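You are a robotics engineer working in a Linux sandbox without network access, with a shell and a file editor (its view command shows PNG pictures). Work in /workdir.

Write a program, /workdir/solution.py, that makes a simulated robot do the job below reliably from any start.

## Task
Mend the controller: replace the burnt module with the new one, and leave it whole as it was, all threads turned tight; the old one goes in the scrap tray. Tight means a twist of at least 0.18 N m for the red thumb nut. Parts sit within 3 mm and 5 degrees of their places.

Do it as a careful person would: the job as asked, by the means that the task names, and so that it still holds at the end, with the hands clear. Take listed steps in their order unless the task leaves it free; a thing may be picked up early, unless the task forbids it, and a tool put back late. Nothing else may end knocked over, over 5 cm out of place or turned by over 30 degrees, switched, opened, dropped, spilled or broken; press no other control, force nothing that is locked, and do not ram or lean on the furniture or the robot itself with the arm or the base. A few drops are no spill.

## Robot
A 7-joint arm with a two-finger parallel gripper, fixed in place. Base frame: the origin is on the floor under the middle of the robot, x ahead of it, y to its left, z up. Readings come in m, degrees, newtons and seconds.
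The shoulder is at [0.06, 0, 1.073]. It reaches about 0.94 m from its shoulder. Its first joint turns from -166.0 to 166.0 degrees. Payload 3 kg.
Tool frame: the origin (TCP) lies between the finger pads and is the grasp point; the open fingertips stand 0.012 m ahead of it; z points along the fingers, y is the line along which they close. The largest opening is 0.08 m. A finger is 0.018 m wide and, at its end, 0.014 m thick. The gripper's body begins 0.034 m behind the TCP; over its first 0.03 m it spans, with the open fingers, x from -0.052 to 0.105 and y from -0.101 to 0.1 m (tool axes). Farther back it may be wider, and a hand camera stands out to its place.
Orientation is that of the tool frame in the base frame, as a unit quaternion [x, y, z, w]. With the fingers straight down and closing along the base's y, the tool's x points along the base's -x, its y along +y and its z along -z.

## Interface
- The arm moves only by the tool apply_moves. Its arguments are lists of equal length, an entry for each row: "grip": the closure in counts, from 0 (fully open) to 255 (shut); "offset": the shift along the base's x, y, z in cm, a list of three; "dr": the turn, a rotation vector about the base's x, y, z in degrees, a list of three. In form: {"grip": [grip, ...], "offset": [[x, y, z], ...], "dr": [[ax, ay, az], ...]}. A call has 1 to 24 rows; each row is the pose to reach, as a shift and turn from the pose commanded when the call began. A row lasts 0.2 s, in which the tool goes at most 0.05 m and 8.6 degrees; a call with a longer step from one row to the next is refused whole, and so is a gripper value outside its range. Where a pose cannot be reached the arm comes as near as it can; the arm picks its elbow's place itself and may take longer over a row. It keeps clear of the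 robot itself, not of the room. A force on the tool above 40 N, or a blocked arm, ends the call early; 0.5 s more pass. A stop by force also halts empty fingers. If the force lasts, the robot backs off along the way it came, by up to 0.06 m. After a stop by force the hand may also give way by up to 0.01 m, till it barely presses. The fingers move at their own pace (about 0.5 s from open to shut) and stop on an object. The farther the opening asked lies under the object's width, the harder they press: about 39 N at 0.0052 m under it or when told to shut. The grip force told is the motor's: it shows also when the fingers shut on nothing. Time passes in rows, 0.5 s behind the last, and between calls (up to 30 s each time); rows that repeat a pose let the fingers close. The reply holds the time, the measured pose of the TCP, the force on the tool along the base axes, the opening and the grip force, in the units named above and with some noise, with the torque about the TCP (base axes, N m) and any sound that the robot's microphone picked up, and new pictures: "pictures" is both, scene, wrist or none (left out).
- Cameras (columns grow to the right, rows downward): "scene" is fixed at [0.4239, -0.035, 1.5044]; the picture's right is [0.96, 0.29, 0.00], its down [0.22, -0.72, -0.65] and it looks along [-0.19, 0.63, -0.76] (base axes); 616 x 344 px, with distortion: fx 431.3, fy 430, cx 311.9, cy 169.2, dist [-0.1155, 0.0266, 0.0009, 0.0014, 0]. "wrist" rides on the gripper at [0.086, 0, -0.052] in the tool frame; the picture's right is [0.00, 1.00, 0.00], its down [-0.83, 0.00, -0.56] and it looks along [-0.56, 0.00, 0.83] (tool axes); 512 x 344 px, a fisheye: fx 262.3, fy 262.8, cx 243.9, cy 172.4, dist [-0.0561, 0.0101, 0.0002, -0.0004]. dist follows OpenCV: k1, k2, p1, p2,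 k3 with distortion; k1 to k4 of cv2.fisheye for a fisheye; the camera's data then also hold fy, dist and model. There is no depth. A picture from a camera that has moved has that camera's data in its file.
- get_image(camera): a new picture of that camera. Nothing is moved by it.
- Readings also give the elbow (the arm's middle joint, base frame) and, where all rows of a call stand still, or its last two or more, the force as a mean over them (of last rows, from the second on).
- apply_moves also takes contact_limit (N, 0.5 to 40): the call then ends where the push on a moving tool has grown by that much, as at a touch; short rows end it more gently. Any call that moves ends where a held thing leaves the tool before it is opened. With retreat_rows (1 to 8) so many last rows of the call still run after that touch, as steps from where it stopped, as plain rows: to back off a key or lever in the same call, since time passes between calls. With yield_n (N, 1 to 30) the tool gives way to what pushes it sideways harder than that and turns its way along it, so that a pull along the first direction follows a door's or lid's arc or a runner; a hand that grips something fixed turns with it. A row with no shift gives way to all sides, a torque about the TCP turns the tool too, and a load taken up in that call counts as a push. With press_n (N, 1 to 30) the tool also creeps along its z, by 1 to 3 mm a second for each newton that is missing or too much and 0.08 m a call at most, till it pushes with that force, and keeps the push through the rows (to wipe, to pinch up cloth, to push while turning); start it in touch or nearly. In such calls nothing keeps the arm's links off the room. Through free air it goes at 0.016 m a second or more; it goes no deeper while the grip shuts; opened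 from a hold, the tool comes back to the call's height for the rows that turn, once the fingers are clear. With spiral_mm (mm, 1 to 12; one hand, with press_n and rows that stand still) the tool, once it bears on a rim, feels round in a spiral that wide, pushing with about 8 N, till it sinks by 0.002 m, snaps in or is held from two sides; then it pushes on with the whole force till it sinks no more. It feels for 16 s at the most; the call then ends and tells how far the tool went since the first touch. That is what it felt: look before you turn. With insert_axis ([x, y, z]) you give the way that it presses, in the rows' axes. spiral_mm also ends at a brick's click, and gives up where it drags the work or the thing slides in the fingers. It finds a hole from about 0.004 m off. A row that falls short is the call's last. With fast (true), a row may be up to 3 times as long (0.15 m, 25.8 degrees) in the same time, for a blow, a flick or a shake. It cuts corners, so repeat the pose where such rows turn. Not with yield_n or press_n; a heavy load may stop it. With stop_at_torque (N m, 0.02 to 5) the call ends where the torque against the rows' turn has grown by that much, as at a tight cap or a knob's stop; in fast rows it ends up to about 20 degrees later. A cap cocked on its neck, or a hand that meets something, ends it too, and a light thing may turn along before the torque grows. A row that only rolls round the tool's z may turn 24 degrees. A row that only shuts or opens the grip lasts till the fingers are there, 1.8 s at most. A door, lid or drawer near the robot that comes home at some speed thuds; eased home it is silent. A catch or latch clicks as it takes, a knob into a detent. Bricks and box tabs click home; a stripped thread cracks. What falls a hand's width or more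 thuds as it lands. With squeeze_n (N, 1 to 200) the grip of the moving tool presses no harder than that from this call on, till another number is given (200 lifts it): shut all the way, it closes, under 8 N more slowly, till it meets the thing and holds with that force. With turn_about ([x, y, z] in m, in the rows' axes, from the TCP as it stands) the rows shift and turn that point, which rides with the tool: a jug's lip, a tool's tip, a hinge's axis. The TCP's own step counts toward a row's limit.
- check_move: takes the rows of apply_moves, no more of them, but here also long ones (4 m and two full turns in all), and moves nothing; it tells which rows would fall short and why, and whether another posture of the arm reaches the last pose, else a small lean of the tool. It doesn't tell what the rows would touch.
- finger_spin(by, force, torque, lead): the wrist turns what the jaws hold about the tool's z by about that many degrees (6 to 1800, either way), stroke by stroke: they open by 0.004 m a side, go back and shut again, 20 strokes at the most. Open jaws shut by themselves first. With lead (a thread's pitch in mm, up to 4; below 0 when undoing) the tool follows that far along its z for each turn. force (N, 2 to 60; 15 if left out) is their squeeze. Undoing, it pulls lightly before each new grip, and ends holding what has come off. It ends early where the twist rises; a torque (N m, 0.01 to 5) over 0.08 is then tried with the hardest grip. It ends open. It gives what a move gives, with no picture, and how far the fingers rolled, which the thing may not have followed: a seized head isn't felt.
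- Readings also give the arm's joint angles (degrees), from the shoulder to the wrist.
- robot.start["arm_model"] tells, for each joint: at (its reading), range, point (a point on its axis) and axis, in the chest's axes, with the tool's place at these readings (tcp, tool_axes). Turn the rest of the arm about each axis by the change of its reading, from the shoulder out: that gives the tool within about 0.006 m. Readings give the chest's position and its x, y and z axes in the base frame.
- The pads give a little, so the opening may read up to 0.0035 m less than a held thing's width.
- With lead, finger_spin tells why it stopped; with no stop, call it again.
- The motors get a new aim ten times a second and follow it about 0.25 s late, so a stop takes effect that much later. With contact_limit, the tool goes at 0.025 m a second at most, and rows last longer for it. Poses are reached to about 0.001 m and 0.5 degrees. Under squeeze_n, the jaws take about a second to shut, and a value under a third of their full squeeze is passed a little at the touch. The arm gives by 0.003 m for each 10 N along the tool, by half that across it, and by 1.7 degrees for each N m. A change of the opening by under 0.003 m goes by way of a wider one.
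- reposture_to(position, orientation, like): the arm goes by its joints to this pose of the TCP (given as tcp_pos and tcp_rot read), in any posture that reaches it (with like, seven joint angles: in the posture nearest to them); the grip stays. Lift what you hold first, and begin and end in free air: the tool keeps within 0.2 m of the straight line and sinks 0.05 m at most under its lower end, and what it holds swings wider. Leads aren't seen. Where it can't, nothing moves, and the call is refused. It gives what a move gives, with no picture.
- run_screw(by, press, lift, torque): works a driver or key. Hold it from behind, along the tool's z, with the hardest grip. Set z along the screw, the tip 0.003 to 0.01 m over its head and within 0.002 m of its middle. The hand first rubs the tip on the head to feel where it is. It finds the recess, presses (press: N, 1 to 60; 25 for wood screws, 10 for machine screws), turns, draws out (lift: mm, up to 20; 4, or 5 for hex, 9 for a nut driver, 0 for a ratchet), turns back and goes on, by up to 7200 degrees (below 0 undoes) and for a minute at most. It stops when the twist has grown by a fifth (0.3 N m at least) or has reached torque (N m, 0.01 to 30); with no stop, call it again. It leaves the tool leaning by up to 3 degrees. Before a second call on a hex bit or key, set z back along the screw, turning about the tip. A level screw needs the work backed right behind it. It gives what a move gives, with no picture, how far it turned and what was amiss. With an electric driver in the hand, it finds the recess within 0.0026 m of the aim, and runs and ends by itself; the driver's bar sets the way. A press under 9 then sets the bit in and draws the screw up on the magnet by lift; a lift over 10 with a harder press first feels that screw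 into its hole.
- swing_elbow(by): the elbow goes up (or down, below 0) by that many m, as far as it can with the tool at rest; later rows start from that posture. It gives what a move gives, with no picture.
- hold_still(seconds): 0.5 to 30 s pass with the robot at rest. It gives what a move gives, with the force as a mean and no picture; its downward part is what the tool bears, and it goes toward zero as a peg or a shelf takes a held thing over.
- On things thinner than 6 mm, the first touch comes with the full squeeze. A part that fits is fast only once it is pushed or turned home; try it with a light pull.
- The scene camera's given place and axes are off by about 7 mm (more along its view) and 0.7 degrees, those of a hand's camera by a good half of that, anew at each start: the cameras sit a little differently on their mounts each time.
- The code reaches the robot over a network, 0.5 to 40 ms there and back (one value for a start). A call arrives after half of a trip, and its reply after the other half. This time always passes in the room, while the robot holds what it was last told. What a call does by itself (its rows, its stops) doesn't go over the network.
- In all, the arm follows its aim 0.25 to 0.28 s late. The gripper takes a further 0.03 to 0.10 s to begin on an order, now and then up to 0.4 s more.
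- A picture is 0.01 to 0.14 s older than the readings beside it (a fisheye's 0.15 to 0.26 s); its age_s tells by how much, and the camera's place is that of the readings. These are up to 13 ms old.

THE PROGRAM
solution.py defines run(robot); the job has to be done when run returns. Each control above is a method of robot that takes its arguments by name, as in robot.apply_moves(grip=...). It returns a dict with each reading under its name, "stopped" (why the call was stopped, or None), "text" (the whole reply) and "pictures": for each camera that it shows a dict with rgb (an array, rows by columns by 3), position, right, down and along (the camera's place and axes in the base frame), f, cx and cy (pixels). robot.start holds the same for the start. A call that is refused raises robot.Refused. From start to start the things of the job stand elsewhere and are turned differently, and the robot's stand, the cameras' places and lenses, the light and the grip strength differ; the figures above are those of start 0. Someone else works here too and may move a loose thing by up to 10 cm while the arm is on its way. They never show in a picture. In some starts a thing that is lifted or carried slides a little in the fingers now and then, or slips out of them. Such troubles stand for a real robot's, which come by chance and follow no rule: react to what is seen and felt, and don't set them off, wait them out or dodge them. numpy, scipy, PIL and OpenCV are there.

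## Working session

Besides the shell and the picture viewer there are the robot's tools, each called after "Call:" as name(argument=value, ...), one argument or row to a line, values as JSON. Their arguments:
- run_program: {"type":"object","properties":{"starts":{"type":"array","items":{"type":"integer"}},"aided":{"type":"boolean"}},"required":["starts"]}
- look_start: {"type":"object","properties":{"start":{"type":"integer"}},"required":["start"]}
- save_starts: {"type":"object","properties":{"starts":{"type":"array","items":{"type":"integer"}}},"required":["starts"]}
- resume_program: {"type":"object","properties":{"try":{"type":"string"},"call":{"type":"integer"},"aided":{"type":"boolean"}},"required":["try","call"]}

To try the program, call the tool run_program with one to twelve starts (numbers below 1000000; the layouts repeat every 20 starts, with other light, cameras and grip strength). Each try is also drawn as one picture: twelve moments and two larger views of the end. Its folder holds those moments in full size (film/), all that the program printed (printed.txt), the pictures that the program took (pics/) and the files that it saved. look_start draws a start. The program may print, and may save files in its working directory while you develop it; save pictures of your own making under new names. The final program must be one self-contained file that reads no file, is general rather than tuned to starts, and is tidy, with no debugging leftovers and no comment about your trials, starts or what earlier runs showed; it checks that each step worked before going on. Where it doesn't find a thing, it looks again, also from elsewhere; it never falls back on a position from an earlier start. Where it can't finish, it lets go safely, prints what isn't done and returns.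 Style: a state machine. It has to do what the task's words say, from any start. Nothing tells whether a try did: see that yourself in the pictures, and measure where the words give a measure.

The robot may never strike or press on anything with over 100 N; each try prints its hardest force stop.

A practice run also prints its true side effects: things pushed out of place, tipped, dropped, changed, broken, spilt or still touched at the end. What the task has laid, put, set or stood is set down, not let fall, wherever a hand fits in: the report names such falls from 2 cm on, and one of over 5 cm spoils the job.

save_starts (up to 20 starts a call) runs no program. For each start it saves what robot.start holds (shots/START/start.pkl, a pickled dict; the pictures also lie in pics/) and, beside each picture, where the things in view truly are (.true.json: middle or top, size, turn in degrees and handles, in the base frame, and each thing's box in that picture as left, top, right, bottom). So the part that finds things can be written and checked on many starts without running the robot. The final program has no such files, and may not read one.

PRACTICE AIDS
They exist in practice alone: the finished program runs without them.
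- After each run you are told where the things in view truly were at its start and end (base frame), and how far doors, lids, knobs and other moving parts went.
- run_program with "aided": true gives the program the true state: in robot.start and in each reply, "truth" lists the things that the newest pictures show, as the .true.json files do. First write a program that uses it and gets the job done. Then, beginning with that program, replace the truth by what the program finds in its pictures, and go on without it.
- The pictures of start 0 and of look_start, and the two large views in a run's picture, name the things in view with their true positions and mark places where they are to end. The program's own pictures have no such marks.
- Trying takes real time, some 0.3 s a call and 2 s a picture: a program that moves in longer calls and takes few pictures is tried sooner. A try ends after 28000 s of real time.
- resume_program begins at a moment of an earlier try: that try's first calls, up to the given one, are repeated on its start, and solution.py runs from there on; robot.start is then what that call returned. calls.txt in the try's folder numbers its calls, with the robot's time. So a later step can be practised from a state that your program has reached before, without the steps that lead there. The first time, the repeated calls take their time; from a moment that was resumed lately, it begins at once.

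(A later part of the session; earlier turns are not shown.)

```bash
cd /workdir && cat src/a_geometry.py src/b_vision.py
```

```text
"""Mend the heater controller: swap its burnt power module for the new one.

Lengths are in metres and angles in degrees. The controller's frame lies in the middle of its top
face, with x along the clamp bar and y toward the back. A part's frame lies in its middle.
"""
import itertools
from collections import Counter
from enum import Enum
from functools import cached_property, lru_cache
from typing import NamedTuple

import cv2
import numpy as np
from scipy import ndimage
from scipy.spatial.transform import Rotation

X, Y, Z = np.eye(3)


class Setback(Exception):
    """A step did not work out and has to be tried afresh."""


# ---------------------------------------------------------------------------------------- geometry

def unit(v):
    return v / (np.linalg.norm(v, axis=-1, keepdims=True) + 1e-12)


def wrap(angle):
    return (angle + 180) % 360 - 180


def angle_between(a, b):
    return np.degrees(np.arccos(np.clip(unit(a) @ unit(b), -1, 1)))


def turn(axis, angle):
    return Rotation.from_rotvec(np.radians(angle) * unit(axis)).as_matrix()


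def swing(a, b):
    """The shortest turn that takes direction a to direction b."""
    return turn(np.cross(a, b), angle_between(a, b))


def squared_to(R, direction):
    """The orientation turned so that its axis nearest to the direction lies along it."""
    along = direction @ R
    k = np.abs(along).argmax()
    return swing(R[:, k], np.sign(along[k]) * direction) @ R


def lattice(*axes):
    return np.array(list(itertools.product(*axes)), float)


class Pose:
    """A place and an orientation."""

    def __init__(self, p=(0, 0, 0), R=np.eye(3)):
        self.p, self.R = np.array(p, float), np.array(R, float)

    @property
    def yaw(self):
        return np.degrees(np.arctan2(self.R[1, 0], self.R[0, 0]))

    def at(self, points):
        return np.asarray(points, float) @ self.R.T + self.p

    def local(self, points):
        return (np.asarray(points, float) - self.p) @ self.R

    def __mul__(self, other):
        return Pose(self.at(other.p), self.R @ other.R)

    def inverse(self):
        return Pose(-self.p @ self.R, self.R.T)

    def shifted(self, shift):
        return Pose(self.p + shift, self.R)

    def gap_to(self, other):
        """The shift and the turn (radians) that lead to the other pose."""
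        return np.r_[other.p - self.p, Rotation.from_matrix(other.R @ self.R.T).as_rotvec()]

    def nudged(self, step, axes):
        """Shifted by step[:3] and turned about its origin by step[3:] (radians), along the given axes."""
        return Pose(self.p + axes @ step[:3], Rotation.from_rotvec(axes @ step[3:6]).as_matrix() @ self.R)


class Box:
    """A box between two corners, given in some frame."""

    def __init__(self, frame, low, high):
        self.pose = frame * Pose(np.add(low, high) / 2)
        self.half = np.abs(np.subtract(high, low)) / 2

    def distance(self, points):
        beyond = np.abs(self.pose.local(points)) - self.half
        return np.linalg.norm(np.maximum(beyond, 0), axis=-1) + np.minimum(beyond.max(-1), 0)

    def skin(self, spacing):
        """Points all over the surface."""
        points = lattice(*(np.linspace(-h, h, 2 + int(2 * h / spacing)) for h in self.half))
        return self.pose.at(points[np.any(np.isclose(np.abs(points), self.half), axis=1)])

    def hides(self, eye, points, depth=0.004):
        origin = self.pose.local(eye)
        way = self.pose.local(points) - origin
        heading = unit(way) + 1e-9
        a, b = (-self.half - origin) / heading, (self.half - origin) / heading
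        enter, leave = np.minimum(a, b).max(-1), np.maximum(a, b).min(-1)
        return (enter < leave) & (leave > 0) & (enter < np.linalg.norm(way, axis=-1) - depth)


def hidden(boxes, eye, points):
    return np.any([np.zeros(len(points), bool)] + [box.hides(eye, points) for box in boxes], axis=0)


class Shape:
    """An upright convex prism, perhaps narrower at its foot or on a wider plate, and the mix of colour
    channels in which it stands out."""

    def __init__(self, outline, height, spacing, foot=1.0, plate=None, **colour):
        self.plate, self.colour = plate, colour
        n = len(outline)
        low = np.column_stack([foot * outline, np.full(n, -height / 2)])
        high = np.column_stack([outline, np.full(n, height / 2)])
        self.half = high.max(0)
        self.normals = np.vstack([unit(np.cross(np.roll(low, -1, 0) - low, high - low)), Z, -Z])
        self.offsets = np.r_[np.sum(self.normals[:n] * low, 1), height / 2, height / 2]
        samples = []
        for i in range(n):
            j = (i + 1) % n
            for a, b, face in ((high[i], high[j], n), (low[i], low[j], n + 1), (low[j], high[j], j)):
                count = round(np.linalg.norm(b - a) / spacing)
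                samples += [(a + (b - a) * (k + 0.5) / count, unit(b - a), (i, face)) for k in range(count)]
        self.points, self.tangents, self.faces = (np.array(column) for column in zip(*samples))

    @classmethod
    def cuboid(cls, x, y, z, spacing, **more):
        return cls(np.array([[1, 1], [-1, 1], [-1, -1], [1, -1]]) * [x / 2, y / 2], z, spacing, **more)

    @classmethod
    def chamfered(cls, x, y, z, chamfer, spacing, **more):
        corner = np.array([[x / 2, y / 2 - chamfer], [x / 2 - chamfer, y / 2]])
        half = np.vstack([corner, corner[::-1] * [-1, 1]])
        return cls(np.vstack([half, -half]), z, spacing, **more)

    @classmethod
    def cylinder(cls, radius, z, spacing, **more):
        angles = np.linspace(0, 2 * np.pi, 32, endpoint=False)
        return cls(radius * np.column_stack([np.cos(angles), np.sin(angles)]), z, spacing, **more)

    def outline(self, eye, creases=False):
        """Points on the edges that bound the shape as seen from `eye`, and those edges' directions."""
        facing = (self.normals @ eye > self.offsets)[self.faces]
        on = facing[:, 0] != facing[:, 1]
        if creases:
            on |= facing[:, 0] & (np.sum(self.normals[self.faces[:, 0]] * self.normals[self.faces[:, 1]], 1) < 0.5)
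        return self.points[on], self.tangents[on]

    def box(self, pose, margin=0.0):
        return Box(pose, -self.half - margin, self.half + margin)


BLOCK = Shape.cuboid(0.2303, 0.1003, 0.0002, 0.004, light=0.5, green=-1.5)
NUT = Shape.cylinder(0.0127, 0.0092, 0.002, warm=1.0, green=-1.0)
BAR = Shape.cuboid(0.224, 0.016, 0.010, 0.002, light=-0.5, tint=-1.0, warm=-1.5)
MODULE = Shape.cuboid(0.0253, 0.035, 0.0165, 0.002, plate=([-0.014, -0.021, -0.0125], [0.014, 0.021, -0.0085]), light=-0.5, tint=-1.0)
PLATE = Shape.cuboid(0.028, 0.042, 0.003, 0.002, light=0.5, tint=-1.0)
TRAY = Shape.chamfered(0.098, 0.083, 0.0255, 0.005, 0.005, foot=0.97, warm=1.0, green=0.5)
PAD = Shape.cuboid(0.069, 0.069, 0.012, 0.005, green=-2.0)

BLOCK_HEIGHT = 0.045
STUD_X, STUD_TOP = 0.098, 0.040
SOCKET_X = (-0.05, 0.0, 0.05)
BAR_Z, NUT_Z, MODULE_Z = 0.025, 0.0404, 0.0119

TAB = Shape.cuboid(0.0063, 0.0008, 0.008, 0.002)
NUT_DETAIL = [(NUT, Pose()), (Shape.cylinder(0.0075, 0.0058, 0.0015), Pose([0, 0, -0.0075]))]
NUT_DETAIL += [(Shape.cylinder(0.0034, 0.0002, 0.0006), Pose([0, 0, z])) for z in (0.0046, -0.0104)]
BAR_DETAIL = [(BAR, Pose())] + [(Shape.cylinder(0.004, 0.0002, 0.0006), Pose([x, 0, 0.005])) for x in (-STUD_X, STUD_X)]
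MODULE_DETAIL = [(MODULE, Pose()), (PLATE, Pose([0, 0, -0.0104]))]
MODULE_DETAIL += [(TAB, Pose([x, y, 0.0121])) for x, y in ((-0.007, -0.0135), (0.007, -0.0135), (0, 0.0135))]
MODULE_ENDS = lattice([-0.008, 0, 0.008], [-0.0175, 0.0175], [-0.003, 0, 0.004])
MODULE_TOP = lattice([-0.008, 0, 0.008], [-0.007, 0, 0.007], [0.0083])


# ------------------------------------------------------------------------------------------ vision

class View:
    """One picture with its camera, and the parts of the hand that stand in its way."""

    def __init__(self, picture, mount=Pose(), screens=()):
        self.rgb = picture["rgb"].astype(np.float32)
        self.focal = np.array([picture["f"], picture.get("fy", picture["f"])])
        self.centre = np.array([picture["cx"], picture["cy"]])
        self.dist = np.array(picture.get("dist", np.zeros(5)), float)
        self.fisheye = picture.get("model") == "fisheye"
        axes = np.array([picture["right"], picture["down"], picture["along"]]).T
        self.nominal = Pose(picture["position"], Rotation.from_matrix(axes).as_matrix())
        self.camera = self.nominal * mount
        self.screens = list(screens)
        self.images = {}

    @cached_property
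    def channels(self):
        red, green, blue = np.moveaxis(np.log(cv2.GaussianBlur(self.rgb, (0, 0), 0.6) + 8), 2, 0)
        greenness = green - (red + blue) / 2
        return {"light": (red + green + blue) / 3, "green": greenness, "tint": np.abs(greenness), "warm": (red - blue) / 2}

    def image(self, shape):
        """A picture in which the shape is brighter than what surrounds it."""
        if shape not in self.images:
            self.images[shape] = sum(weight * self.channels[name] for name, weight in shape.colour.items())
        return self.images[shape]

    @cached_property
    def mat(self):
        """Where the picture shows the bare green mat."""
        green, warm, light = (cv2.blur(self.channels[name], (3, 3)) for name in ("green", "warm", "light"))
        greenish = (green >= min(0.1, np.percentile(green, 90))) & (green - warm >= np.percentile(green - warm, 40))
        alike = (np.abs(green - np.median(green[greenish])) < 0.075) & (np.abs(warm - np.median(warm[greenish])) < 0.1)
        return alike & (light > np.median(light[greenish]) - 0.6)

    @cached_property
    def sharpness(self):
        """How strongly the colour changes across lines that run in each of eight directions."""
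        colour = np.dstack([self.channels[name] for name in ("light", "green", "warm")])
        dx, dy = (cv2.Sobel(colour, cv2.CV_32F, *order, scale=1 / 8) for order in ((1, 0), (0, 1)))
        changes = (np.linalg.norm(np.cos(a) * dy - np.sin(a) * dx, axis=2).astype(np.float32) for a in np.arange(8) * np.pi / 8)
        return [cv2.GaussianBlur(change / (change + 0.1), (0, 0), 0.7) for change in changes]

    def bend(self, t):
        s, k = t * t, self.dist
        return 1 + s * (k[0] + s * (k[1] + (s * (k[2] + s * k[3]) if self.fisheye else 0)))

    def project(self, points):
        q = self.camera.local(points)
        r = np.hypot(q[..., 0], q[..., 1]) + 1e-12
        angle = np.minimum(np.arctan2(r, q[..., 2]), 1.5)
        t = angle if self.fisheye else np.tan(angle)
        return q[..., :2] * (t * self.bend(t) / r)[..., None] * self.focal + self.centre

    def ray(self, pixels):
        m = (np.asarray(pixels, float) - self.centre) / self.focal
        t = bent = np.linalg.norm(m, axis=-1) + 1e-12
        for _ in range(8):
            t = bent / self.bend(t)
        angle = t if self.fisheye else np.arctan(t)
        return np.concatenate([m * (np.sin(angle) / bent)[..., None], np.cos(angle)[..., None]], -1) @ self.camera.R.T

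    def shows(self, points, screens=()):
        pixels = self.project(points)
        within = np.all((pixels > 5) & (pixels < np.array(self.rgb.shape[1::-1]) - 6), axis=-1)
        within &= np.linalg.norm((pixels - self.centre) / self.focal, axis=-1) < 0.95
        return within & ~hidden(self.screens + list(screens), self.camera.p, points)

    def outline(self, shape, pose, screens):
        """The shape's outline as far as it is in view: points, their pixels and the inward directions."""
        points, tangents = shape.outline(pose.local(self.camera.p))
        points, tangents = pose.at(points), tangents @ pose.R.T
        seen = self.shows(points, list(screens) + ([Box(pose, *shape.plate)] if shape.plate else []))
        points, tangents = points[seen], tangents[seen]
        pixels = self.project(points)
        along = unit(self.project(points + 1e-4 * tangents) - pixels)
        inward = along[:, ::-1] * [-1, 1]
        deeper = self.project(points + 1e-3 * (pose.p - points)) - pixels
        return points, pixels, inward * np.sign(np.sum(inward * deeper, 1))[:, None]

    def edges(self, shape, pose, screens, reach):
        """The outline's points that have an edge within `reach` pixels, each with the normal of the
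        plane through that edge and the camera; and how many points are in view."""
        points, pixels, inward = self.outline(shape, pose, screens)
        if not len(points):
            return points, points, 0
        along = inward[:, ::-1] * [-1, 1]
        steps = np.arange(-reach - 3, reach + 3.1, 0.5)
        comb = pixels[:, None, None] + inward[:, None, None] * steps[:, None, None] + along[:, None, None] * [[-1], [0], [1]]
        rows, lines = np.arange(len(points)), comb.reshape(len(points), -1, 2)
        rise = slope(sample(self.image(shape), lines).reshape(comb.shape[:3]).mean(2))
        best = np.argmax(rise[:, 6:-6] * (1 - 0.3 * (steps[6:-6] / reach) ** 2), 1) + 6
        colours = sample(self.rgb, lines).reshape(comb.shape[:3] + (3,)).mean(2)
        change = unit(colours[rows, best + 4] - colours[rows, best - 4])
        sharp = slope(np.sum(colours * change[:, None], 2))
        peak = np.argmax(np.where(np.abs(np.arange(len(steps)) - best[:, None]) <= 3, sharp, -np.inf), 1)
        a, b, c = (sharp[rows, peak + k] for k in (-1, 0, 1))
        found = (rise[rows, best] > 0.025) & (b >= a) & (b >= c) & (b > 1.5)
        shift = steps[peak] + 0.25 * (a - c) / np.minimum(a - 2 * b + c, -1e-9)
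        hits = (pixels + inward * shift[:, None])[found]
        planes = unit(np.cross(self.ray(hits), self.ray(hits + along[found])))
        return points[found], planes, len(points)


def sample(image, pixels):
    grid = np.asarray(pixels, np.float32)
    values = cv2.remap(image, grid.reshape(-1, grid.shape[-2], 2), None, cv2.INTER_LINEAR, borderMode=cv2.BORDER_REPLICATE)
    return values.reshape(grid.shape[:-1] + image.shape[2:])


def slope(profiles):
    return 2 * ndimage.gaussian_filter1d(profiles, 1.2, axis=1, order=1, mode="nearest")


def slack(across, up, tilt, yaw):
    """How freely a fit may shift and turn a thing."""
    return np.r_[across, across, up, np.radians([tilt, tilt, yaw])]


def lever(points, origin, planes, axes):
    return np.hstack([planes @ axes, np.cross(points - origin, planes) @ axes])


def edge_equations(view, pieces, pose, screens, reach, axes):
    """Misses in pixels, their change with the pose and with the camera, and the count of points in view."""
    found = [view.edges(shape, pose * offset, screens, reach) for shape, offset in pieces]
    points, planes = (np.vstack([f[k] for f in found]) for k in (0, 1))
    sight = points - view.camera.p
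    planes = planes * (view.focal[0] / np.linalg.norm(sight, axis=1))[:, None]
    return (np.sum(planes * sight, 1), lever(points, pose.p, planes, axes),
            -lever(points, view.camera.p, planes, view.camera.R), sum(f[2] for f in found))


def robust_step(misses, changes, freedom, gone, scale):
    """The step that best undoes the misses, wild ones aside, while the way gone stays within `freedom`."""
    step, stiffness = np.zeros(len(freedom)), 1 / freedom ** 2
    for softness in (4, 2, 1, 1, 1):
        weights = 1 / (1 + ((misses + changes @ step) / (scale * softness)) ** 2) ** 2
        weighted = changes.T * weights
        step = -np.linalg.solve(weighted @ changes + np.diag(stiffness), weighted @ misses + stiffness * gone)
    return step


def fit(pieces, pose, views, screens, freedom, axes=np.eye(3), reaches=(6, 4, 3, 2)):
    """Pulls a model's outline onto the edges in the pictures. Gives the pose and the share that matches."""
    gone = np.zeros(6)
    for reach in reaches:
        misses, changes, _, counts = zip(*(edge_equations(view, pieces, pose, screens, reach, axes) for view in views))
        misses, changes = np.concatenate(misses), np.vstack(changes)
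        step = robust_step(misses, changes, freedom, gone, 0.4 + 0.2 * reach)
        pose, gone = pose.nudged(step, axes), gone + step
    return pose, np.sum(np.abs(misses + changes @ step) < 1.0) / max(sum(counts), 20 * min(len(views), 3))


def best_matches(pieces, poses, shifts, views, screens, count):
    """Tries each pose at each shift, and gives those whose outline has the most contrast."""
    ranked = []
    for pose in poses:
        total, weight = np.zeros(len(shifts)), 20
        for view, (shape, offset) in itertools.product(views, pieces):
            points, pixels, inward = view.outline(shape, pose * offset, screens)
            if len(points):
                keep = slice(None, None, 1 + len(points) // 50)
                middle = (pose * offset).p
                moved = pixels[keep] + (view.project(middle + shifts) - view.project(middle))[:, None]
                image = view.image(shape)
                contrast = sample(image, moved + 3 * inward[keep]) - sample(image, moved - 3 * inward[keep])
                total += np.clip(contrast, -0.3, 0.3).sum(1)
                weight += moved.shape[1]
        ranked.append((total.max() / weight, pose.shifted(shifts[total.argmax()])))
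    return [pose for _, pose in sorted(ranked, key=lambda entry: -entry[0])[:count]]


def calibrate(pieces, pose, views, screens):
    """Finds a level thing and the wrist camera's error on its mount together, from several views."""
    gone, mount = np.zeros(12), Pose()
    freedom = np.r_[slack(0.05, 0.05, 1e-3, 20), slack(0.003, 0.003, 0.3, 0.3)]
    shifts = lattice(np.arange(-0.021, 0.022, 0.003), np.arange(-0.021, 0.022, 0.003), [0])
    for view in views:
        view.camera = view.nominal
    apparent = [fit(pieces, best_matches(pieces, [pose], shifts, [view], screens, 1)[0], [view], screens,
                    slack(0.01, 0.01, 1, 3))[0] for view in views]
    for reach in (0, 0, 4, 3, 2, 2):
        misses, changes, count = [], [], 0
        for view, seen in zip(views, apparent):
            if reach:
                miss, by_pose, by_camera, in_view = edge_equations(view, pieces, pose, screens, reach, np.eye(3))
            else:
                miss, by_pose, by_camera, in_view = edge_equations(view, pieces, seen, screens, 2, np.eye(3))
                miss = miss + by_pose @ seen.gap_to(pose)
            misses.append(miss)
            changes.append(np.hstack([by_pose, by_camera]))
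            count += in_view
        misses, changes = np.concatenate(misses), np.vstack(changes)
        step = robust_step(misses, changes, freedom, gone, 0.4 + 0.2 * reach if reach else 6)
        pose, mount, gone = pose.nudged(step[:6], np.eye(3)), mount.nudged(step[6:], mount.R), gone + step
        for k, view in enumerate(views):
            moved = view.nominal * mount * view.camera.inverse()
            view.camera, apparent[k] = view.nominal * mount, moved * apparent[k]
    return pose, mount, np.sum(np.abs(misses + changes @ step) < 1.0) / max(count, 20)


WHOLE_CONTROLLER = [(BLOCK, Pose())] + [(NUT, Pose([x, 0, NUT_Z])) for x in (-STUD_X, STUD_X)]


def controller_screens(block):
    """What stands on the closed controller and may hide its rim."""
    return [Box(block, [-0.113, -0.010, 0.019], [0.113, 0.010, 0.030]), Box(block, [-0.066, -0.02, 0.002], [0.066, 0.02, 0.028])]


def spot_controller(view, shoulder):
    """The controller's rough pose from one picture, by its two red nuts and its rim; or None."""
    red = (view.image(NUT) > 0.55) & (view.channels["green"] < -0.18)
    _, _, stats, middles = cv2.connectedComponentsWithStats(ndimage.binary_closing(red).astype(np.uint8))
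    spots = [(view.ray(middle), stat[cv2.CC_STAT_AREA]) for middle, stat in zip(middles[1:], stats[1:])]
    spots = [(ray, area) for ray, area in spots if area > 12 and ray[2] < -0.2]
    best, best_share = None, 0.45
    for (a, area_a), (b, area_b) in itertools.combinations(spots, 2):
        a, b = a / -a[2], b / -b[2]
        drop = 2 * STUD_X / np.linalg.norm(a - b)
        expected = np.pi * (0.013 * view.focal[0] / (drop * np.linalg.norm(a + b) / 2)) ** 2
        if not 0.25 < min(area_a, area_b) / expected <= max(area_a, area_b) / expected < 2.5:
            continue
        middle = view.camera.p + drop * (a + b) / 2 - NUT_Z * Z
        along = unit(b - a) * np.sign(np.cross(b - a, middle - shoulder)[2])
        pose = Pose(middle, np.column_stack([along, np.cross(Z, along), Z]))
        pose, share = fit(WHOLE_CONTROLLER, pose, [view], controller_screens(pose), slack(0.01, 0.01, 1e-3, 3))
        if share > best_share:
            best, best_share = pose, share
    return best
```

```bash
cd /workdir && cat src/c_search.py src/d_arm.py
```

```text
CELL = 0.004
MAP_X, MAP_Y = np.arange(-0.42, 0.42, CELL), np.arange(-0.34, 0.30, CELL)
MAP_SIZE = (len(MAP_X), len(MAP_Y))


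def overhead_map(views, images, screens, frame, level):
    """The pictures laid over each other on a level plane, and where any of them shows that plane."""
    grid = frame.at(lattice(MAP_X, MAP_Y, [level]))
    total, weight = np.zeros(MAP_SIZE, np.float32), np.zeros(MAP_SIZE, np.float32)
    for view, image in zip(views, images):
        seen = view.shows(grid, screens).reshape(MAP_SIZE)
        total += seen * sample(image, view.project(grid).reshape(MAP_SIZE + (2,)))
        weight += seen
    return total / np.maximum(weight, 1), (weight > 0).astype(np.float32)


def likely_poses(shape, views, screens, frame, level, count):
    """Where on a level a patch of the shape's colour and size stands out on all sides: (contrast, pose)."""
    images = [view.image(shape) - np.median(view.image(shape)[view.mat]) for view in views]
    values, known = overhead_map(views, images, screens, frame, level)
    a, b = shape.half[:2]
    span = CELL * np.arange(-int(np.hypot(a, b) / CELL) - 5, int(np.hypot(a, b) / CELL) + 6)
    yaws = np.arange(0, 180, np.clip(np.degrees(b / a), 4, 15))

    def mean(mask, least):
        kernel = (mask / mask.sum()).astype(np.float32)
        share = cv2.filter2D(known, -1, kernel, borderType=cv2.BORDER_CONSTANT)
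        total = cv2.filter2D(values, -1, kernel, borderType=cv2.BORDER_CONSTANT)
        return np.where(share > least, total / np.maximum(share, least), np.nan)

    responses = []
    for yaw in yaws:
        x, y = np.moveaxis((lattice(span, span, [0]) @ turn(Z, yaw))[:, :2].reshape(len(span), len(span), 2), 2, 0)
        inner = mean((np.abs(x) < a) & (np.abs(y) < b), 0.5)
        sides = [(np.abs(x) < a) & (np.abs(y - s * (b + 0.011)) < 0.005) for s in (-1, 1)]
        sides += [(np.abs(y) < b) & (np.abs(x - s * (a + 0.011)) < 0.005) for s in (-1, 1)]
        contrasts = np.sort(np.nan_to_num([inner - mean(side, 0.3) for side in sides], nan=9), axis=0)
        contrasts = np.where(contrasts > 8, contrasts[0], contrasts)
        responses.append(np.where(contrasts[0] > 8, 0, 0.5 * contrasts[0] + 0.5 * contrasts.mean(0)))
    best, which = np.max(responses, axis=0), np.argmax(responses, axis=0)
    peaks = np.argwhere((best == ndimage.maximum_filter(best, 9)) & (best > 0.08))
    found = [(best[i, j], frame * Pose([MAP_X[i], MAP_Y[j], level], turn(Z, yaws[which[i, j]]))) for i, j in peaks]
    return sorted(found, key=lambda entry: -entry[0])[:count]


def surface_warmth(spots, pose, views, screens):
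    """How brown some spots on a module's body look."""
    normals = np.trunc(spots / (MODULE.half - 1e-4)) @ pose.R.T
    values = []
    for view in views:
        points = pose.at(spots)
        seen = view.shows(points, screens) & (np.sum(unit(view.camera.p - points) * normals, 1) > 0.25)
        values += list(sample(view.channels["warm"] - view.channels["green"], view.project(points))[seen])
    return np.mean(values) if values else np.nan


def tab_evidence(pose, views, screens):
    """Above zero if the module's single tab is at its +y end and the pair at its -y end.

    The tabs are mirrors. From outside a tab shows the bench and is lighter than the black top behind
    it; from inside it shows that top and is darker than what lies behind it.
    """
    evidence = 0.0
    for view, end in itertools.product(views, (-1, 1)):
        spots = lattice([-0.007, 0, 0.007], [end * 0.0135], [0.0125, 0.014])
        points = pose.at(np.vstack([spots + dx * X for dx in (-0.001, 0, 0.001)]))
        toward = unit(pose.local(view.camera.p) - spots.mean(0))
        if abs(toward[1]) > max(0.35, 1.3 * abs(toward[0])) and view.shows(points, screens).all():
            left, middle, right = sample(view.channels["light"], view.project(points)).reshape(3, 3, 2).mean((0, 2))
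            lighter = np.median([middle - left, middle - right, 0])
            from_outside = toward[1] * end > 0
            evidence += end * np.clip(lighter, -0.5, 0.5) * (0.5 if from_outside else -1.0)
    return evidence


def wireframe(pieces, pose, view, screens=()):
    """Points on all of a model's edges that are in view, and the direction of each in the picture."""
    points, tangents = [], []
    for shape, offset in pieces:
        placed = pose * offset
        own, along = shape.outline(placed.local(view.camera.p), creases=True)
        own, along = placed.at(own), along @ placed.R.T
        seen = view.shows(own, screens)
        for other, other_offset in pieces:
            seen &= ~other.box(pose * other_offset).hides(view.camera.p, own, 0.002) | (other is shape)
        points.append(own[seen])
        tangents.append(along[seen])
    points, tangents = np.vstack(points), np.vstack(tangents)
    run = view.project(points + 1e-4 * tangents) - view.project(points)
    return points, np.round(np.arctan2(run[:, 1], run[:, 0]) / (np.pi / 8)).astype(int) % 8


def detail_match(pieces, pose, views, screens, shifts=np.zeros((1, 3))):
    """How sharp the pictures are, on average, along a model's edges; for each of some shifts of it."""
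    total, count = np.zeros(len(shifts)), 0
    for view in views:
        points, directions = wireframe(pieces, pose, view, screens)
        pixels = view.project(points + shifts[:, None])
        total += sum(sample(view.sharpness[k], pixels[:, directions == k]).sum(1) for k in set(directions))
        count += len(points)
    return total / max(count, 30)


def trace(pieces, pose, views, screens):
    """Shifts and turns a model until its edges, the inner ones too, lie on the sharpest lines: (pose, match)."""
    for step in (0.002, 0.002, 0.002, 0.001, 0.001, 0.001, 0.0005, 0.0005):
        shifts = lattice(*[np.linspace(-step, step, 5)] * 3)
        tries = [pose] + [Pose(pose.p, turn(axis, 3500 * step) @ pose.R) for axis in (X, Y, Z, -X, -Y, -Z)]
        scores = np.array([detail_match(pieces, turned, views, screens, shifts) for turned in tries])
        i, j = np.unravel_index(scores.argmax(), scores.shape)
        pose = tries[i].shifted(shifts[j])
    return pose, scores.max()


def find_in_hand(part, expected, view, screens, axes):
    """Where a held part lies between the pads, which let it shift and turn only in their own plane;
    and how well its edges and its colour match there."""
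    screens = [box for box in screens if box.distance(expected.p) < 0.04]

    def strengths(pose, shifts):
        total = detail_match(part.detail, pose, [view], screens, shifts)
        rim, _, inward = view.outline(part.shape, pose, screens)
        if part.colourful and len(rim):
            pixels, image = view.project(rim + shifts[:, None]), view.image(part.shape)
            contrast = sample(image, pixels + 3 * inward) - sample(image, pixels - 3 * inward)
            total += 0.5 * np.clip(contrast, -0.3, 0.3).sum(1) / max(len(rim), 15)
        return total

    def search(pose, spans, step, pitches):
        shifts = step * lattice(*(np.arange(-span, span + 1) for span in spans)) @ axes.T
        tries = [Pose(pose.p, turn(axes[:, 1], pitch) @ pose.R) for pitch in pitches]
        scores = np.array([strengths(turned, shifts) for turned in tries])
        scores -= 3 * np.linalg.norm(pose.p + shifts - expected.p, axis=1)
        scores -= 0.002 * np.array([[angle_between(turned.R[:, 2], expected.R[:, 2])] for turned in tries])
        i, j = np.unravel_index(scores.argmax(), scores.shape)
        return tries[i].shifted(shifts[j]), scores[i, j]

    def polish(pose):
        for _ in range(2):
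            pose, score = search(pose, (4, 1, 4), 0.00025, np.arange(-1.5, 1.6, 0.5))
        return pose, score

    near = polish(search(expected, (2, 3, 2), 0.0005, [0])[0])
    far = polish(search(near[0], (17, 0, 17), 0.0007, np.arange(-30, 31, 2))[0])
    return far if far[1] > near[1] + 0.02 else near


# --------------------------------------------------------------------------------------------- arm

DOWN = np.diag([-1.0, 1.0, -1.0])
FULL_OPENING = 0.08
WRIST_BACK, WRIST_OFFSET, ARM_LENGTH = 0.207, 0.088, 0.716
UNDER_WRIST = lattice(np.linspace(-0.05, 0.05, 5), np.linspace(-0.05, 0.05, 5), [-0.075])
ROLL_MIDDLE, ROLL_RANGE = 45, 150
OUT_OF_REACH = "out of reach"
USUAL_MISS, LARGEST_NUDGE = slack(0.0012, 0.0012, 0.8, 0.8), slack(0.0005, 0.0005, 0.25, 0.25)


def pointing(point, yaw, axis=-Z):
    """A pose of the tool with the fingers along `axis`, rolled to `yaw`."""
    return Pose(point, swing(-Z, axis) @ turn(Z, yaw) @ DOWN)


def heading(tool):
    flat = swing(tool.R[:, 2], -Z) @ tool.R
    return np.degrees(np.arctan2(-flat[1, 0], -flat[0, 0]))


def finger_boxes(tool, opening, margin=0.0):
    segments = ((0.009, 0.0, 0.015, -0.012, 0.012), (0.010, 0.004, 0.027, -0.024, -0.010), (0.012, 0.010, 0.040, -0.036, -0.021))
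    return [Box(tool, [-x - margin, side * (opening / 2 + inner), back],
                [x + margin, side * (opening / 2 + outer + margin), front + margin])
            for x, inner, outer, back, front in segments for side in (-1, 1)]


def palm_box(tool):
    return Box(tool, [-0.028, -0.102, -0.11], [0.028, 0.102, -0.034])


@lru_cache(maxsize=None)
def hand_skin(opening):
    """Points all over the hand in the tool's frame, and the room that each should have."""
    fingers = np.vstack([box.skin(0.007) for box in finger_boxes(Pose(), opening)])
    camera = Box(Pose(), [0.04, -0.024, -0.11], [0.112, 0.024, -0.040])
    back = Box(Pose(), [-0.054, -0.04, -0.11], [0, 0.04, -0.036])
    wrist = Box(Pose(), [-0.05, -0.05, -0.26], [0.05, 0.05, -0.11])
    body = np.vstack([box.skin(0.012) for box in (palm_box(Pose()), camera, back)])
    body = np.vstack([body[body[:, 2] > -0.06], wrist.skin(0.05), camera.skin(0.04), palm_box(Pose()).skin(0.04)])
    return np.vstack([fingers, body]), np.r_[np.zeros(len(fingers)), np.full(len(body), 0.004)]


class Arm:
    """The robot's controls, in terms of poses. `tool` is the measured pose and `aim` the commanded one."""

    def __init__(self, robot):
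        self.robot, self.reading = robot, robot.start
        self.shoulder = np.add(robot.start["chest position"], robot.start["arm_model"]["point"][1])
        self.aim, self.opening = self.tool, FULL_OPENING
        self.lens = self.tool.inverse() * View(robot.start["pictures"]["wrist"]).nominal

    @property
    def tool(self):
        return Pose(self.reading["tcp_pos"], Rotation.from_quat(self.reading["tcp_rot"]).as_matrix())

    @property
    def gap(self):
        return self.reading["finger_gap"]

    @property
    def gripping(self):
        return self.reading["grasp_force"] > 3 and self.gap > 0.005

    @property
    def pull(self):
        """The downward force on the tool, in newtons."""
        return -self.reading["ft_force"][2]

    def azimuth(self, point):
        return np.degrees(np.arctan2(point[1] - self.shoulder[1], point[0] - self.shoulder[0]))

    def wrist(self, tool):
        """Where the forearm ends at a pose of the tool."""
        axis = tool.R[:, 2]
        way = tool.p - WRIST_BACK * axis - self.shoulder
        return self.shoulder + way - WRIST_OFFSET * unit(way - (way @ axis) * axis)

    def overreach(self, tool):
        """By how much the pose lies beyond the arm's reach."""
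        return np.linalg.norm(self.wrist(tool) - self.shoulder) - ARM_LENGTH

    def roll(self, tool):
        """How far the pose turns the last joint from the middle of its range."""
        return wrap(heading(tool) - self.azimuth(tool.p) - ROLL_MIDDLE)

    def can_take(self, tool):
        return self.overreach(tool) <= 0 and abs(self.roll(tool)) <= ROLL_RANGE

    def within_reach(self, tool):
        return tool.shifted(unit((self.shoulder - tool.p) * [1, 1, 0]) * 1.1 * max(0, self.overreach(tool) + 0.008))

    def aimed_at(self, point, yaw, distance, tilt):
        """The tool's pose at which the wrist camera looks at a point, so far off the vertical."""
        R = pointing(point, yaw).R @ turn(Y, angle_between(self.lens.R[:, 2], Z) - tilt)
        return self.within_reach(Pose(point - R @ self.lens.at(distance * Z), R))

    def path(self, start, goal, step):
        """Poses from start to goal, rolling the way round that the last joint allows."""
        joint = self.azimuth(self.tool.p) - self.reading["joint angles"][6]
        first = joint + wrap(heading(start) - joint)
        last = first + wrap(heading(goal) - first)
        if abs(last - first) > 20:
            last = self.azimuth(goal.p) + ROLL_MIDDLE + self.roll(goal)
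        a, b = start.R[:, 2], goal.R[:, 2]
        count = int(max(np.linalg.norm(goal.p - start.p) / step, (abs(last - first) + angle_between(a, b)) / 8)) + 1
        return [pointing(start.p + k * (goal.p - start.p), first + k * (last - first), a + k * (b - a))
                for k in np.arange(1, count + 1) / count]

    def follow(self, poses, rest=1, **options):
        """Goes through the poses. Gives the reason if the arm stopped on the way."""
        rows = list(poses) + [poses[-1]] * rest
        grip = round(255 * (1 - self.opening / FULL_OPENING))
        for first in range(0, len(rows), 20):
            batch = rows[first:first + 20]
            self.reading = self.robot.apply_moves(
                grip=[grip] * len(batch), offset=[(100 * (row.p - self.aim.p)).tolist() for row in batch],
                dr=[Rotation.from_matrix(row.R @ self.aim.R.T).as_rotvec(degrees=True).tolist() for row in batch], **options)
            stopped = self.reading["stopped"] or (OUT_OF_REACH if OUT_OF_REACH in self.reading["text"] else None)
            self.aim = self.tool if stopped or "press_n" in options else batch[-1]
            if stopped:
                return stopped
        if "contact_limit" in options:
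            miss = self.aim.gap_to(self.tool)
            self.aim = self.aim.nudged(miss - np.clip(miss, -USUAL_MISS, USUAL_MISS), np.eye(3))
        return None

    def move(self, goal, step=0.03, **options):
        return self.follow(self.path(self.aim, goal, step), **options)

    def shift(self, way, step=0.03, **options):
        return self.move(self.aim.shifted(way), step, **options)

    def settle(self, goal, within, span=0.02):
        """Works the tool onto a pose, until things up to `span` from it are that near their places."""
        for attempt in range(8):
            miss = goal.gap_to(self.tool)
            if np.linalg.norm(miss[:3] * [1, 1, 0.4]) + span * np.linalg.norm(miss[3:] * [0.4, 0.4, 1]) < within * (1 + attempt / 6):
                return
            if attempt:
                self.aim = self.aim.nudged(np.clip(0.6 * miss, -LARGEST_NUDGE, LARGEST_NUDGE), np.eye(3))
            if self.move(goal, 0.005, contact_limit=10):
                return

    def set_jaws(self, opening):
        self.opening = opening
        self.follow([self.aim])

    def twist(self, angle):
        """Rolls the tool round its own axis. Gives the torque that then resists a clockwise roll."""
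        self.move(Pose(self.aim.p, self.aim.R @ turn(Z, angle)))
        return -np.array(self.reading["torque"]) @ self.tool.R[:, 2]

    def press_down(self, force, **options):
        self.follow([self.aim], rest=3, press_n=force, insert_axis=[0, 0, -1], **options)

    def spin(self, **options):
        self.reading = self.robot.finger_spin(**options)
        self.aim, self.opening = self.tool, 0.0 if self.gripping else self.gap
        return self.reading["stopped"] or ""

    def picture(self, camera):
        return self.robot.get_image(camera=camera)["pictures"][camera]
```

```bash
cd /workdir && cat src/e_bench.py
```

```text
# ------------------------------------------------------------------------------------------- bench

class Thing:
    """Something on the bench, and where it is believed to be. `lies` are the ways that it can lie,
    each with the turns to try, and `faces` the ways up that have the same outline."""

    portable, freedom = False, slack(0.01, 0.0003, 0.1, 10)
    lies, faces = [(np.eye(3), range(0, 180, 10))], [Pose()]
    least_share, view_count, view_height = 0.5, 2, 0.15

    def __init__(self, name):
        self.name, self.pose, self.seen = name, None, False

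    def boxes(self):
        return [Box(self.pose, *self.bounds)]

    def pieces(self, pose):
        """What stands out of the thing from above, in that pose."""
        return [(self.shape, Pose())]


class Block(Thing):
    shape, bounds = BLOCK, ([-0.115, -0.05, -BLOCK_HEIGHT], [0.115, 0.05, 0])
    lies = [(np.eye(3), range(-6, 7, 3))]
    view_height = 0.13


class Pad(Thing):
    shape, bounds = PAD, (-PAD.half, PAD.half)


class Tray(Thing):
    shape, bounds = TRAY, (-TRAY.half, TRAY.half)
    floor = -0.009

    def boxes(self):
        x, y, z = TRAY.half + 0.001
        walls = [Box(self.pose, [s * (x - 0.006), -y, -z], [s * x, y, z]) for s in (-1, 1)]
        return walls + [Box(self.pose, [-x, s * (y - 0.006), -z], [x, s * y, z]) for s in (-1, 1)]

    def holds(self, part):
        return np.all(np.abs(self.pose.local(part.pose.p)) < TRAY.half - [0.012, 0.012, -0.002])


class Part(Thing):
    """A thing that the robot handles. It looks the same again when turned by its `period`.
    `tip_levels` are the heights for the fingertips, from the point that is gripped."""

    portable, freedom = True, slack(0.005, 0.004, 8, 10)
    faces = [Pose(), Pose(R=turn(X, 180))]
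    least_share, view_height = 0.62, 0.09
    touch_force, colourful, period = 3.5, True, 360

    @property
    def tilt(self):
        return angle_between(self.pose.R[:, 2], Z)

    @cached_property
    def hull(self):
        return np.vstack([offset.at(shape.points) for shape, offset in self.detail])

    def squared(self, hold):
        """A hold after the closing pads have centred the part and turned it square to themselves."""
        return Pose(hold.p * [1, 0, 1], squared_to(hold.R, Y))


SKEWS = (0, 12, -12, 24, -24, 38, -38)


class Grip(NamedTuple):
    """A way to close the fingers on a part: the least and the greatest width that they may meet, and how far from square they are."""

    point: np.ndarray
    closing: np.ndarray
    least: float
    most: float
    skew: float = 0.0

    @property
    def opening(self):
        return self.most + 0.010


class Nut(Part):
    shape, detail, bounds = NUT, NUT_DETAIL, ([-0.012, -0.012, -0.0104], [0.012, 0.012, 0.0046])
    period, tip_levels = 15, (-0.007, -0.0045, -0.003)
    threaded = tight = False

    @property
    def lies(self):
        tipped = [(turn(X, tilt), range(0, 360, 30)) for tilt in (35, 70)] + [(turn(X, 90), range(0, 180, 30))]
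        return [(np.eye(3), [0])] + ([] if self.threaded else tipped)

    @property
    def freedom(self):
        return slack(0.005, 0.004, 0.5 if self.threaded else 8, 10)

    def squared(self, hold):
        return Pose(hold.p * [1, 0, 1], swing(hold.R[:, 2], hold.R[:, 2] * [1, 0, 1]) @ hold.R)

    def grips(self):
        axis = self.pose.R[:, 2]
        ways = [turn(Z, yaw) @ X for yaw in range(0, 360, 15)] if abs(axis[2]) > 0.95 else [Z, -Z]
        return [Grip(self.pose.p, unit(np.cross(axis, way)), 0.0255, 0.0255) for way in ways]


class Bar(Part):
    shape, detail, bounds = BAR, BAR_DETAIL, (-BAR.half, BAR.half)
    freedom, faces = slack(0.005, 0.004, 2, 3), [Pose()]
    lies = [(turn(Y, pitch) @ turn(X, roll), range(-12, 13, 3)) for pitch in range(-24, 25, 4) for roll in (0, 90)]
    least_share, view_height = 0.55, 0.11
    tip_levels, touch_force = (-0.0035,), 7

    def grips(self):
        across = unit(np.cross(Z, self.pose.R[:, 0]))
        width = 2 * np.abs(across @ self.pose.R) @ BAR.half
        return [Grip(self.pose.at([side * 0.025, 0, 0]), -side * across, 0.010, width) for side in (-1, 1)]


class Module(Part):
    shape, detail, bounds = MODULE, MODULE_DETAIL, ([-0.013, -0.021, -MODULE_Z], [0.013, 0.021, 0.016])
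    lies = [(np.eye(3), range(0, 180, 15))]
    lies += [(turn(turn(Z, way) @ X, tilt), range(0, 360, 15)) for way in range(0, 180, 30) for tilt in (30, 60, 96)]
    view_count, colourful = 3, False

    @property
    def tip_levels(self):
        return (-0.0055, 0.0) if self.tilt < 60 else (-0.0055, 0.0, 0.005)

    def pieces(self, pose):
        return MODULE_DETAIL[1:2] if pose.R[2, 2] < -0.8 else MODULE_DETAIL[:1]

    def grips(self):
        """Across its body; and if it lies on its long side, also from its plate to its top, between the tabs."""
        upright = self.tilt < 30
        half = MODULE.half if upright else np.array([0.014, 0.021, 0.0105])
        ways = [(k, 2 * MODULE.half[k], 0.002 if upright else 0.004) for k in (0, 1) if abs(self.pose.R[2, k]) < 0.75]
        ways += [(2, 0.0202, -0.0018)] if abs(self.pose.R[2, 0]) > 0.8 else []
        grips = []
        for (k, width, z), side, skew, slant in itertools.product(ways, (-1, 1), SKEWS, (0, 18, -18) if upright else (0,)):
            level = turn(Z, skew) @ unit(side * self.pose.R[:, k] * [1, 1, 0])
            closing = turn(np.cross(level, Z), slant) @ level
            grips.append(Grip(self.pose.at(z * Z), closing, width, 2 * np.abs(closing @ self.pose.R) @ half, abs(skew) + 3 * abs(slant)))
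        return grips


class Bench:
    """All that is known of the things on the bench."""

    def __init__(self):
        self.block, self.tray, self.pad = Block("controller"), Tray("scrap tray"), Pad("foam pad")
        self.nuts, self.bar = [Nut("thumb nut"), Nut("thumb nut")], Bar("clamp bar")
        self.burnt, self.new = Module("burnt module"), Module("new module")
        self.parts = self.nuts + [self.bar, self.burnt, self.new]
        self.socket_x = self.plain_warmth = None
        self.chart_frame, self.bare, self.clutter = Pose(), np.zeros(MAP_SIZE), np.zeros(MAP_SIZE)

    @property
    def frame(self):
        return self.block.pose

    @property
    def level(self):
        return self.frame.p[2] - BLOCK_HEIGHT

    def neighbours(self):
        """The poses of the modules that stay in their sockets."""
        return [self.frame * Pose([x, 0, MODULE_Z]) for x in SOCKET_X if x != self.socket_x]

    def boxes(self, *but):
        """Boxes round everything on the bench but the given things."""
        things = [self.block, self.tray, self.pad] + self.parts
        boxes = [box for thing in things if thing.pose is not None and thing not in but for box in thing.boxes()]
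        boxes += [Box(self.frame, [x - 0.0045, -0.0045, 0], [x + 0.0045, 0.0045, STUD_TOP]) for x in (-STUD_X, STUD_X)]
        boxes += [Box(pose, *Module.bounds) for pose in self.neighbours()]
        return boxes + [Box(self.frame, [-0.0685, -0.0255, 0], [0.0685, 0.0255, 0.005])]

    def on_block(self, pose):
        x, y, z = self.frame.local(pose.p)
        return abs(x) < 0.12 and abs(y) < 0.055 and z > 0.002

    def screens(self, thing):
        return [] if thing is self.block else self.boxes(thing)

    def may_lie_at(self, thing, point):
        """Whether the place is free for a part, and something could bear it there."""
        if not thing.portable:
            return True
        solids = self.block.boxes() + [MODULE.box(pose) for pose in self.neighbours()]
        solids += [part.shape.box(part.pose) for part in self.parts if part.seen and part is not thing]
        if min(box.distance(point) for box in solids) < thing.shape.half.min() - 0.0025:
            return False
        height = point[2] - self.level
        if self.on_block(Pose(point)):
            return height < BLOCK_HEIGHT + 0.06
        return 0 < height < 0.045 and self.lookup(self.clutter, point[None])[0] < 0.05

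    def mistaken(self, thing, pose, views):
        """Whether the colour of an upright module's top shows it to be the other module."""
        if thing not in (self.burnt, self.new) or pose.R[2, 2] < 0.9:
            return False
        brownness = surface_warmth(MODULE_TOP, pose, views, self.screens(thing)) - self.plain_warmth
        return brownness < 0.04 if thing is self.burnt else brownness > 0.11

    def credit(self, part, pose):
        """Counts for a pose at which the part is known to have been left, and against one that sinks into its support."""
        gap = np.ones(6) if part.pose is None else part.pose.gap_to(pose)
        as_left = np.linalg.norm(gap[:3]) < 0.003 and np.linalg.norm(gap[3:5]) < 0.3
        hull = pose.at(part.hull)
        sunk = -min(hull[:, 2].min() - self.level, self.block.boxes()[0].distance(hull).min())
        return 0.22 * as_left - 60 * max(0, sunk - 0.002)

    def candidates(self, thing, guess, views):
        """The ways of lying near a guess in which the thing's outline has the most contrast."""
        span = np.arange(-0.015, 0.016, 0.003)
        shifts = lattice(span, span, np.arange(-0.012, 0.013, 0.006) if thing.portable else [0])
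        poses = [guess] + [Pose(guess.p, turn(Z, guess.yaw + yaw) @ lie) for lie, yaws in thing.lies for yaw in yaws]
        return best_matches([(thing.shape, Pose())], poses, shifts, views, self.screens(thing), 6)

    def recognise(self, thing, guess, views):
        """The thing's pose near a guess, trying each way that it can lie; and how well it matches."""
        screens = self.screens(thing)

        def judge(pose, freedom):
            pose, share = fit(thing.pieces(pose), pose, views, screens, freedom)
            extra = detail_match(thing.detail, pose, views, screens)[0] - 0.45 + self.credit(thing, pose) if thing.portable else 0
            return pose, (share + extra) * self.may_lie_at(thing, pose.p), extra

        def attempt(pose):
            return max((judge(pose * face, thing.freedom) for face in thing.faces), key=lambda found: found[2])

        best = attempt(guess)
        if best[1] < 0.85:
            for found in map(attempt, self.candidates(thing, guess, views)):
                if found[1] > best[1] + 0.03:
                    best = found
        axis = best[0].R[:, 2]
        if thing.portable and abs(axis[2]) > np.cos(np.radians(8)):
            level = judge(Pose(best[0].p, swing(axis, np.sign(axis[2]) * Z) @ best[0].R), slack(0.005, 0.004, 0.01, 10))
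            if level[1] > best[1] - 0.1:
                return level[0], max(level[1], best[1])
        return best[:2]

    def make_out(self, part, guess, views):
        """Like `recognise`, but by the inner edges too, for a dark part that lies against something dark."""
        starts = [pose * face for pose in self.candidates(part, guess, views) for face in part.faces]
        traced = [trace(part.detail, pose, views, self.screens(part)) for pose in starts]
        scored = [(pose, (2.5 * (match - 0.3) + self.credit(part, pose)) * self.may_lie_at(part, pose.p)) for pose, match in traced]
        return max(scored, key=lambda found: found[1])

    def landing(self, part):
        """Where a part comes to rest if it falls straight down."""
        hull = part.pose.at(part.hull[::4])
        drop = next((drop for drop in np.arange(0, 0.5, 0.002) if self.room(hull - drop * Z, part).min() < 0.001), 0.0)
        return part.pose.shifted(-drop * Z)

    def shift_block(self, pose):
        """The controller was seen at a new pose; what lies on it has gone along."""
        for part in self.parts:
            if part.pose is not None and self.on_block(part.pose):
                part.pose = pose * self.frame.inverse() * part.pose
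        self.block.pose = pose

    def chart(self, views):
        """Maps the bare mat. What hides it at the back counts as a steep slope behind the controller,
        where the leaflet leans. The far back corners, where gear of the mat's own colour may stand, count as walls."""
        self.chart_frame = self.frame
        mats = [view.mat.astype(np.float32) for view in views]
        share, _ = overhead_map(views, mats, self.boxes(), self.frame, -BLOCK_HEIGHT)
        self.bare = CELL * ndimage.distance_transform_edt(ndimage.binary_closing(share > 0.3))
        flats = [view.mat | (view.channels["warm"] < np.median(view.channels["warm"][view.mat]) - 0.15) for view in views]
        share, known = overhead_map(views, [flat.astype(np.float32) for flat in flats], self.boxes(), self.frame, -BLOCK_HEIGHT)
        heap = (share < 0.15) & (MAP_Y > 0.055) & ((known > 0) | (MAP_Y > 0.15))
        heap = ndimage.binary_opening(np.pad(heap, 20, mode="edge"), np.ones((13, 13)))[20:-20, 20:-20]
        slopes = np.where(np.abs(MAP_X)[:, None] < 0.31, 1.7 * heap, 5.0 * (heap | (MAP_Y > 0.07)))
        self.clutter = ndimage.maximum_filter(CELL * np.cumsum(slopes, axis=1), (7, 3))

    def lookup(self, chart, points):
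        local = self.chart_frame.local(points)
        return ndimage.map_coordinates(chart, [(local[:, 0] - MAP_X[0]) / CELL, (local[:, 1] - MAP_Y[0]) / CELL], order=1, mode="nearest")

    def room(self, points, *but):
        """How far each point is from the bench and from all things but the given ones."""
        height = points[:, 2] - self.level
        heap = self.lookup(self.clutter, points)
        room = np.where(heap > 0.002, 0.5 * (height - heap), height)
        low = height < 0.12
        if low.any():
            room[low] = np.min([room[low]] + [box.distance(points[low]) for box in self.boxes(*but)], axis=0)
        return room
```

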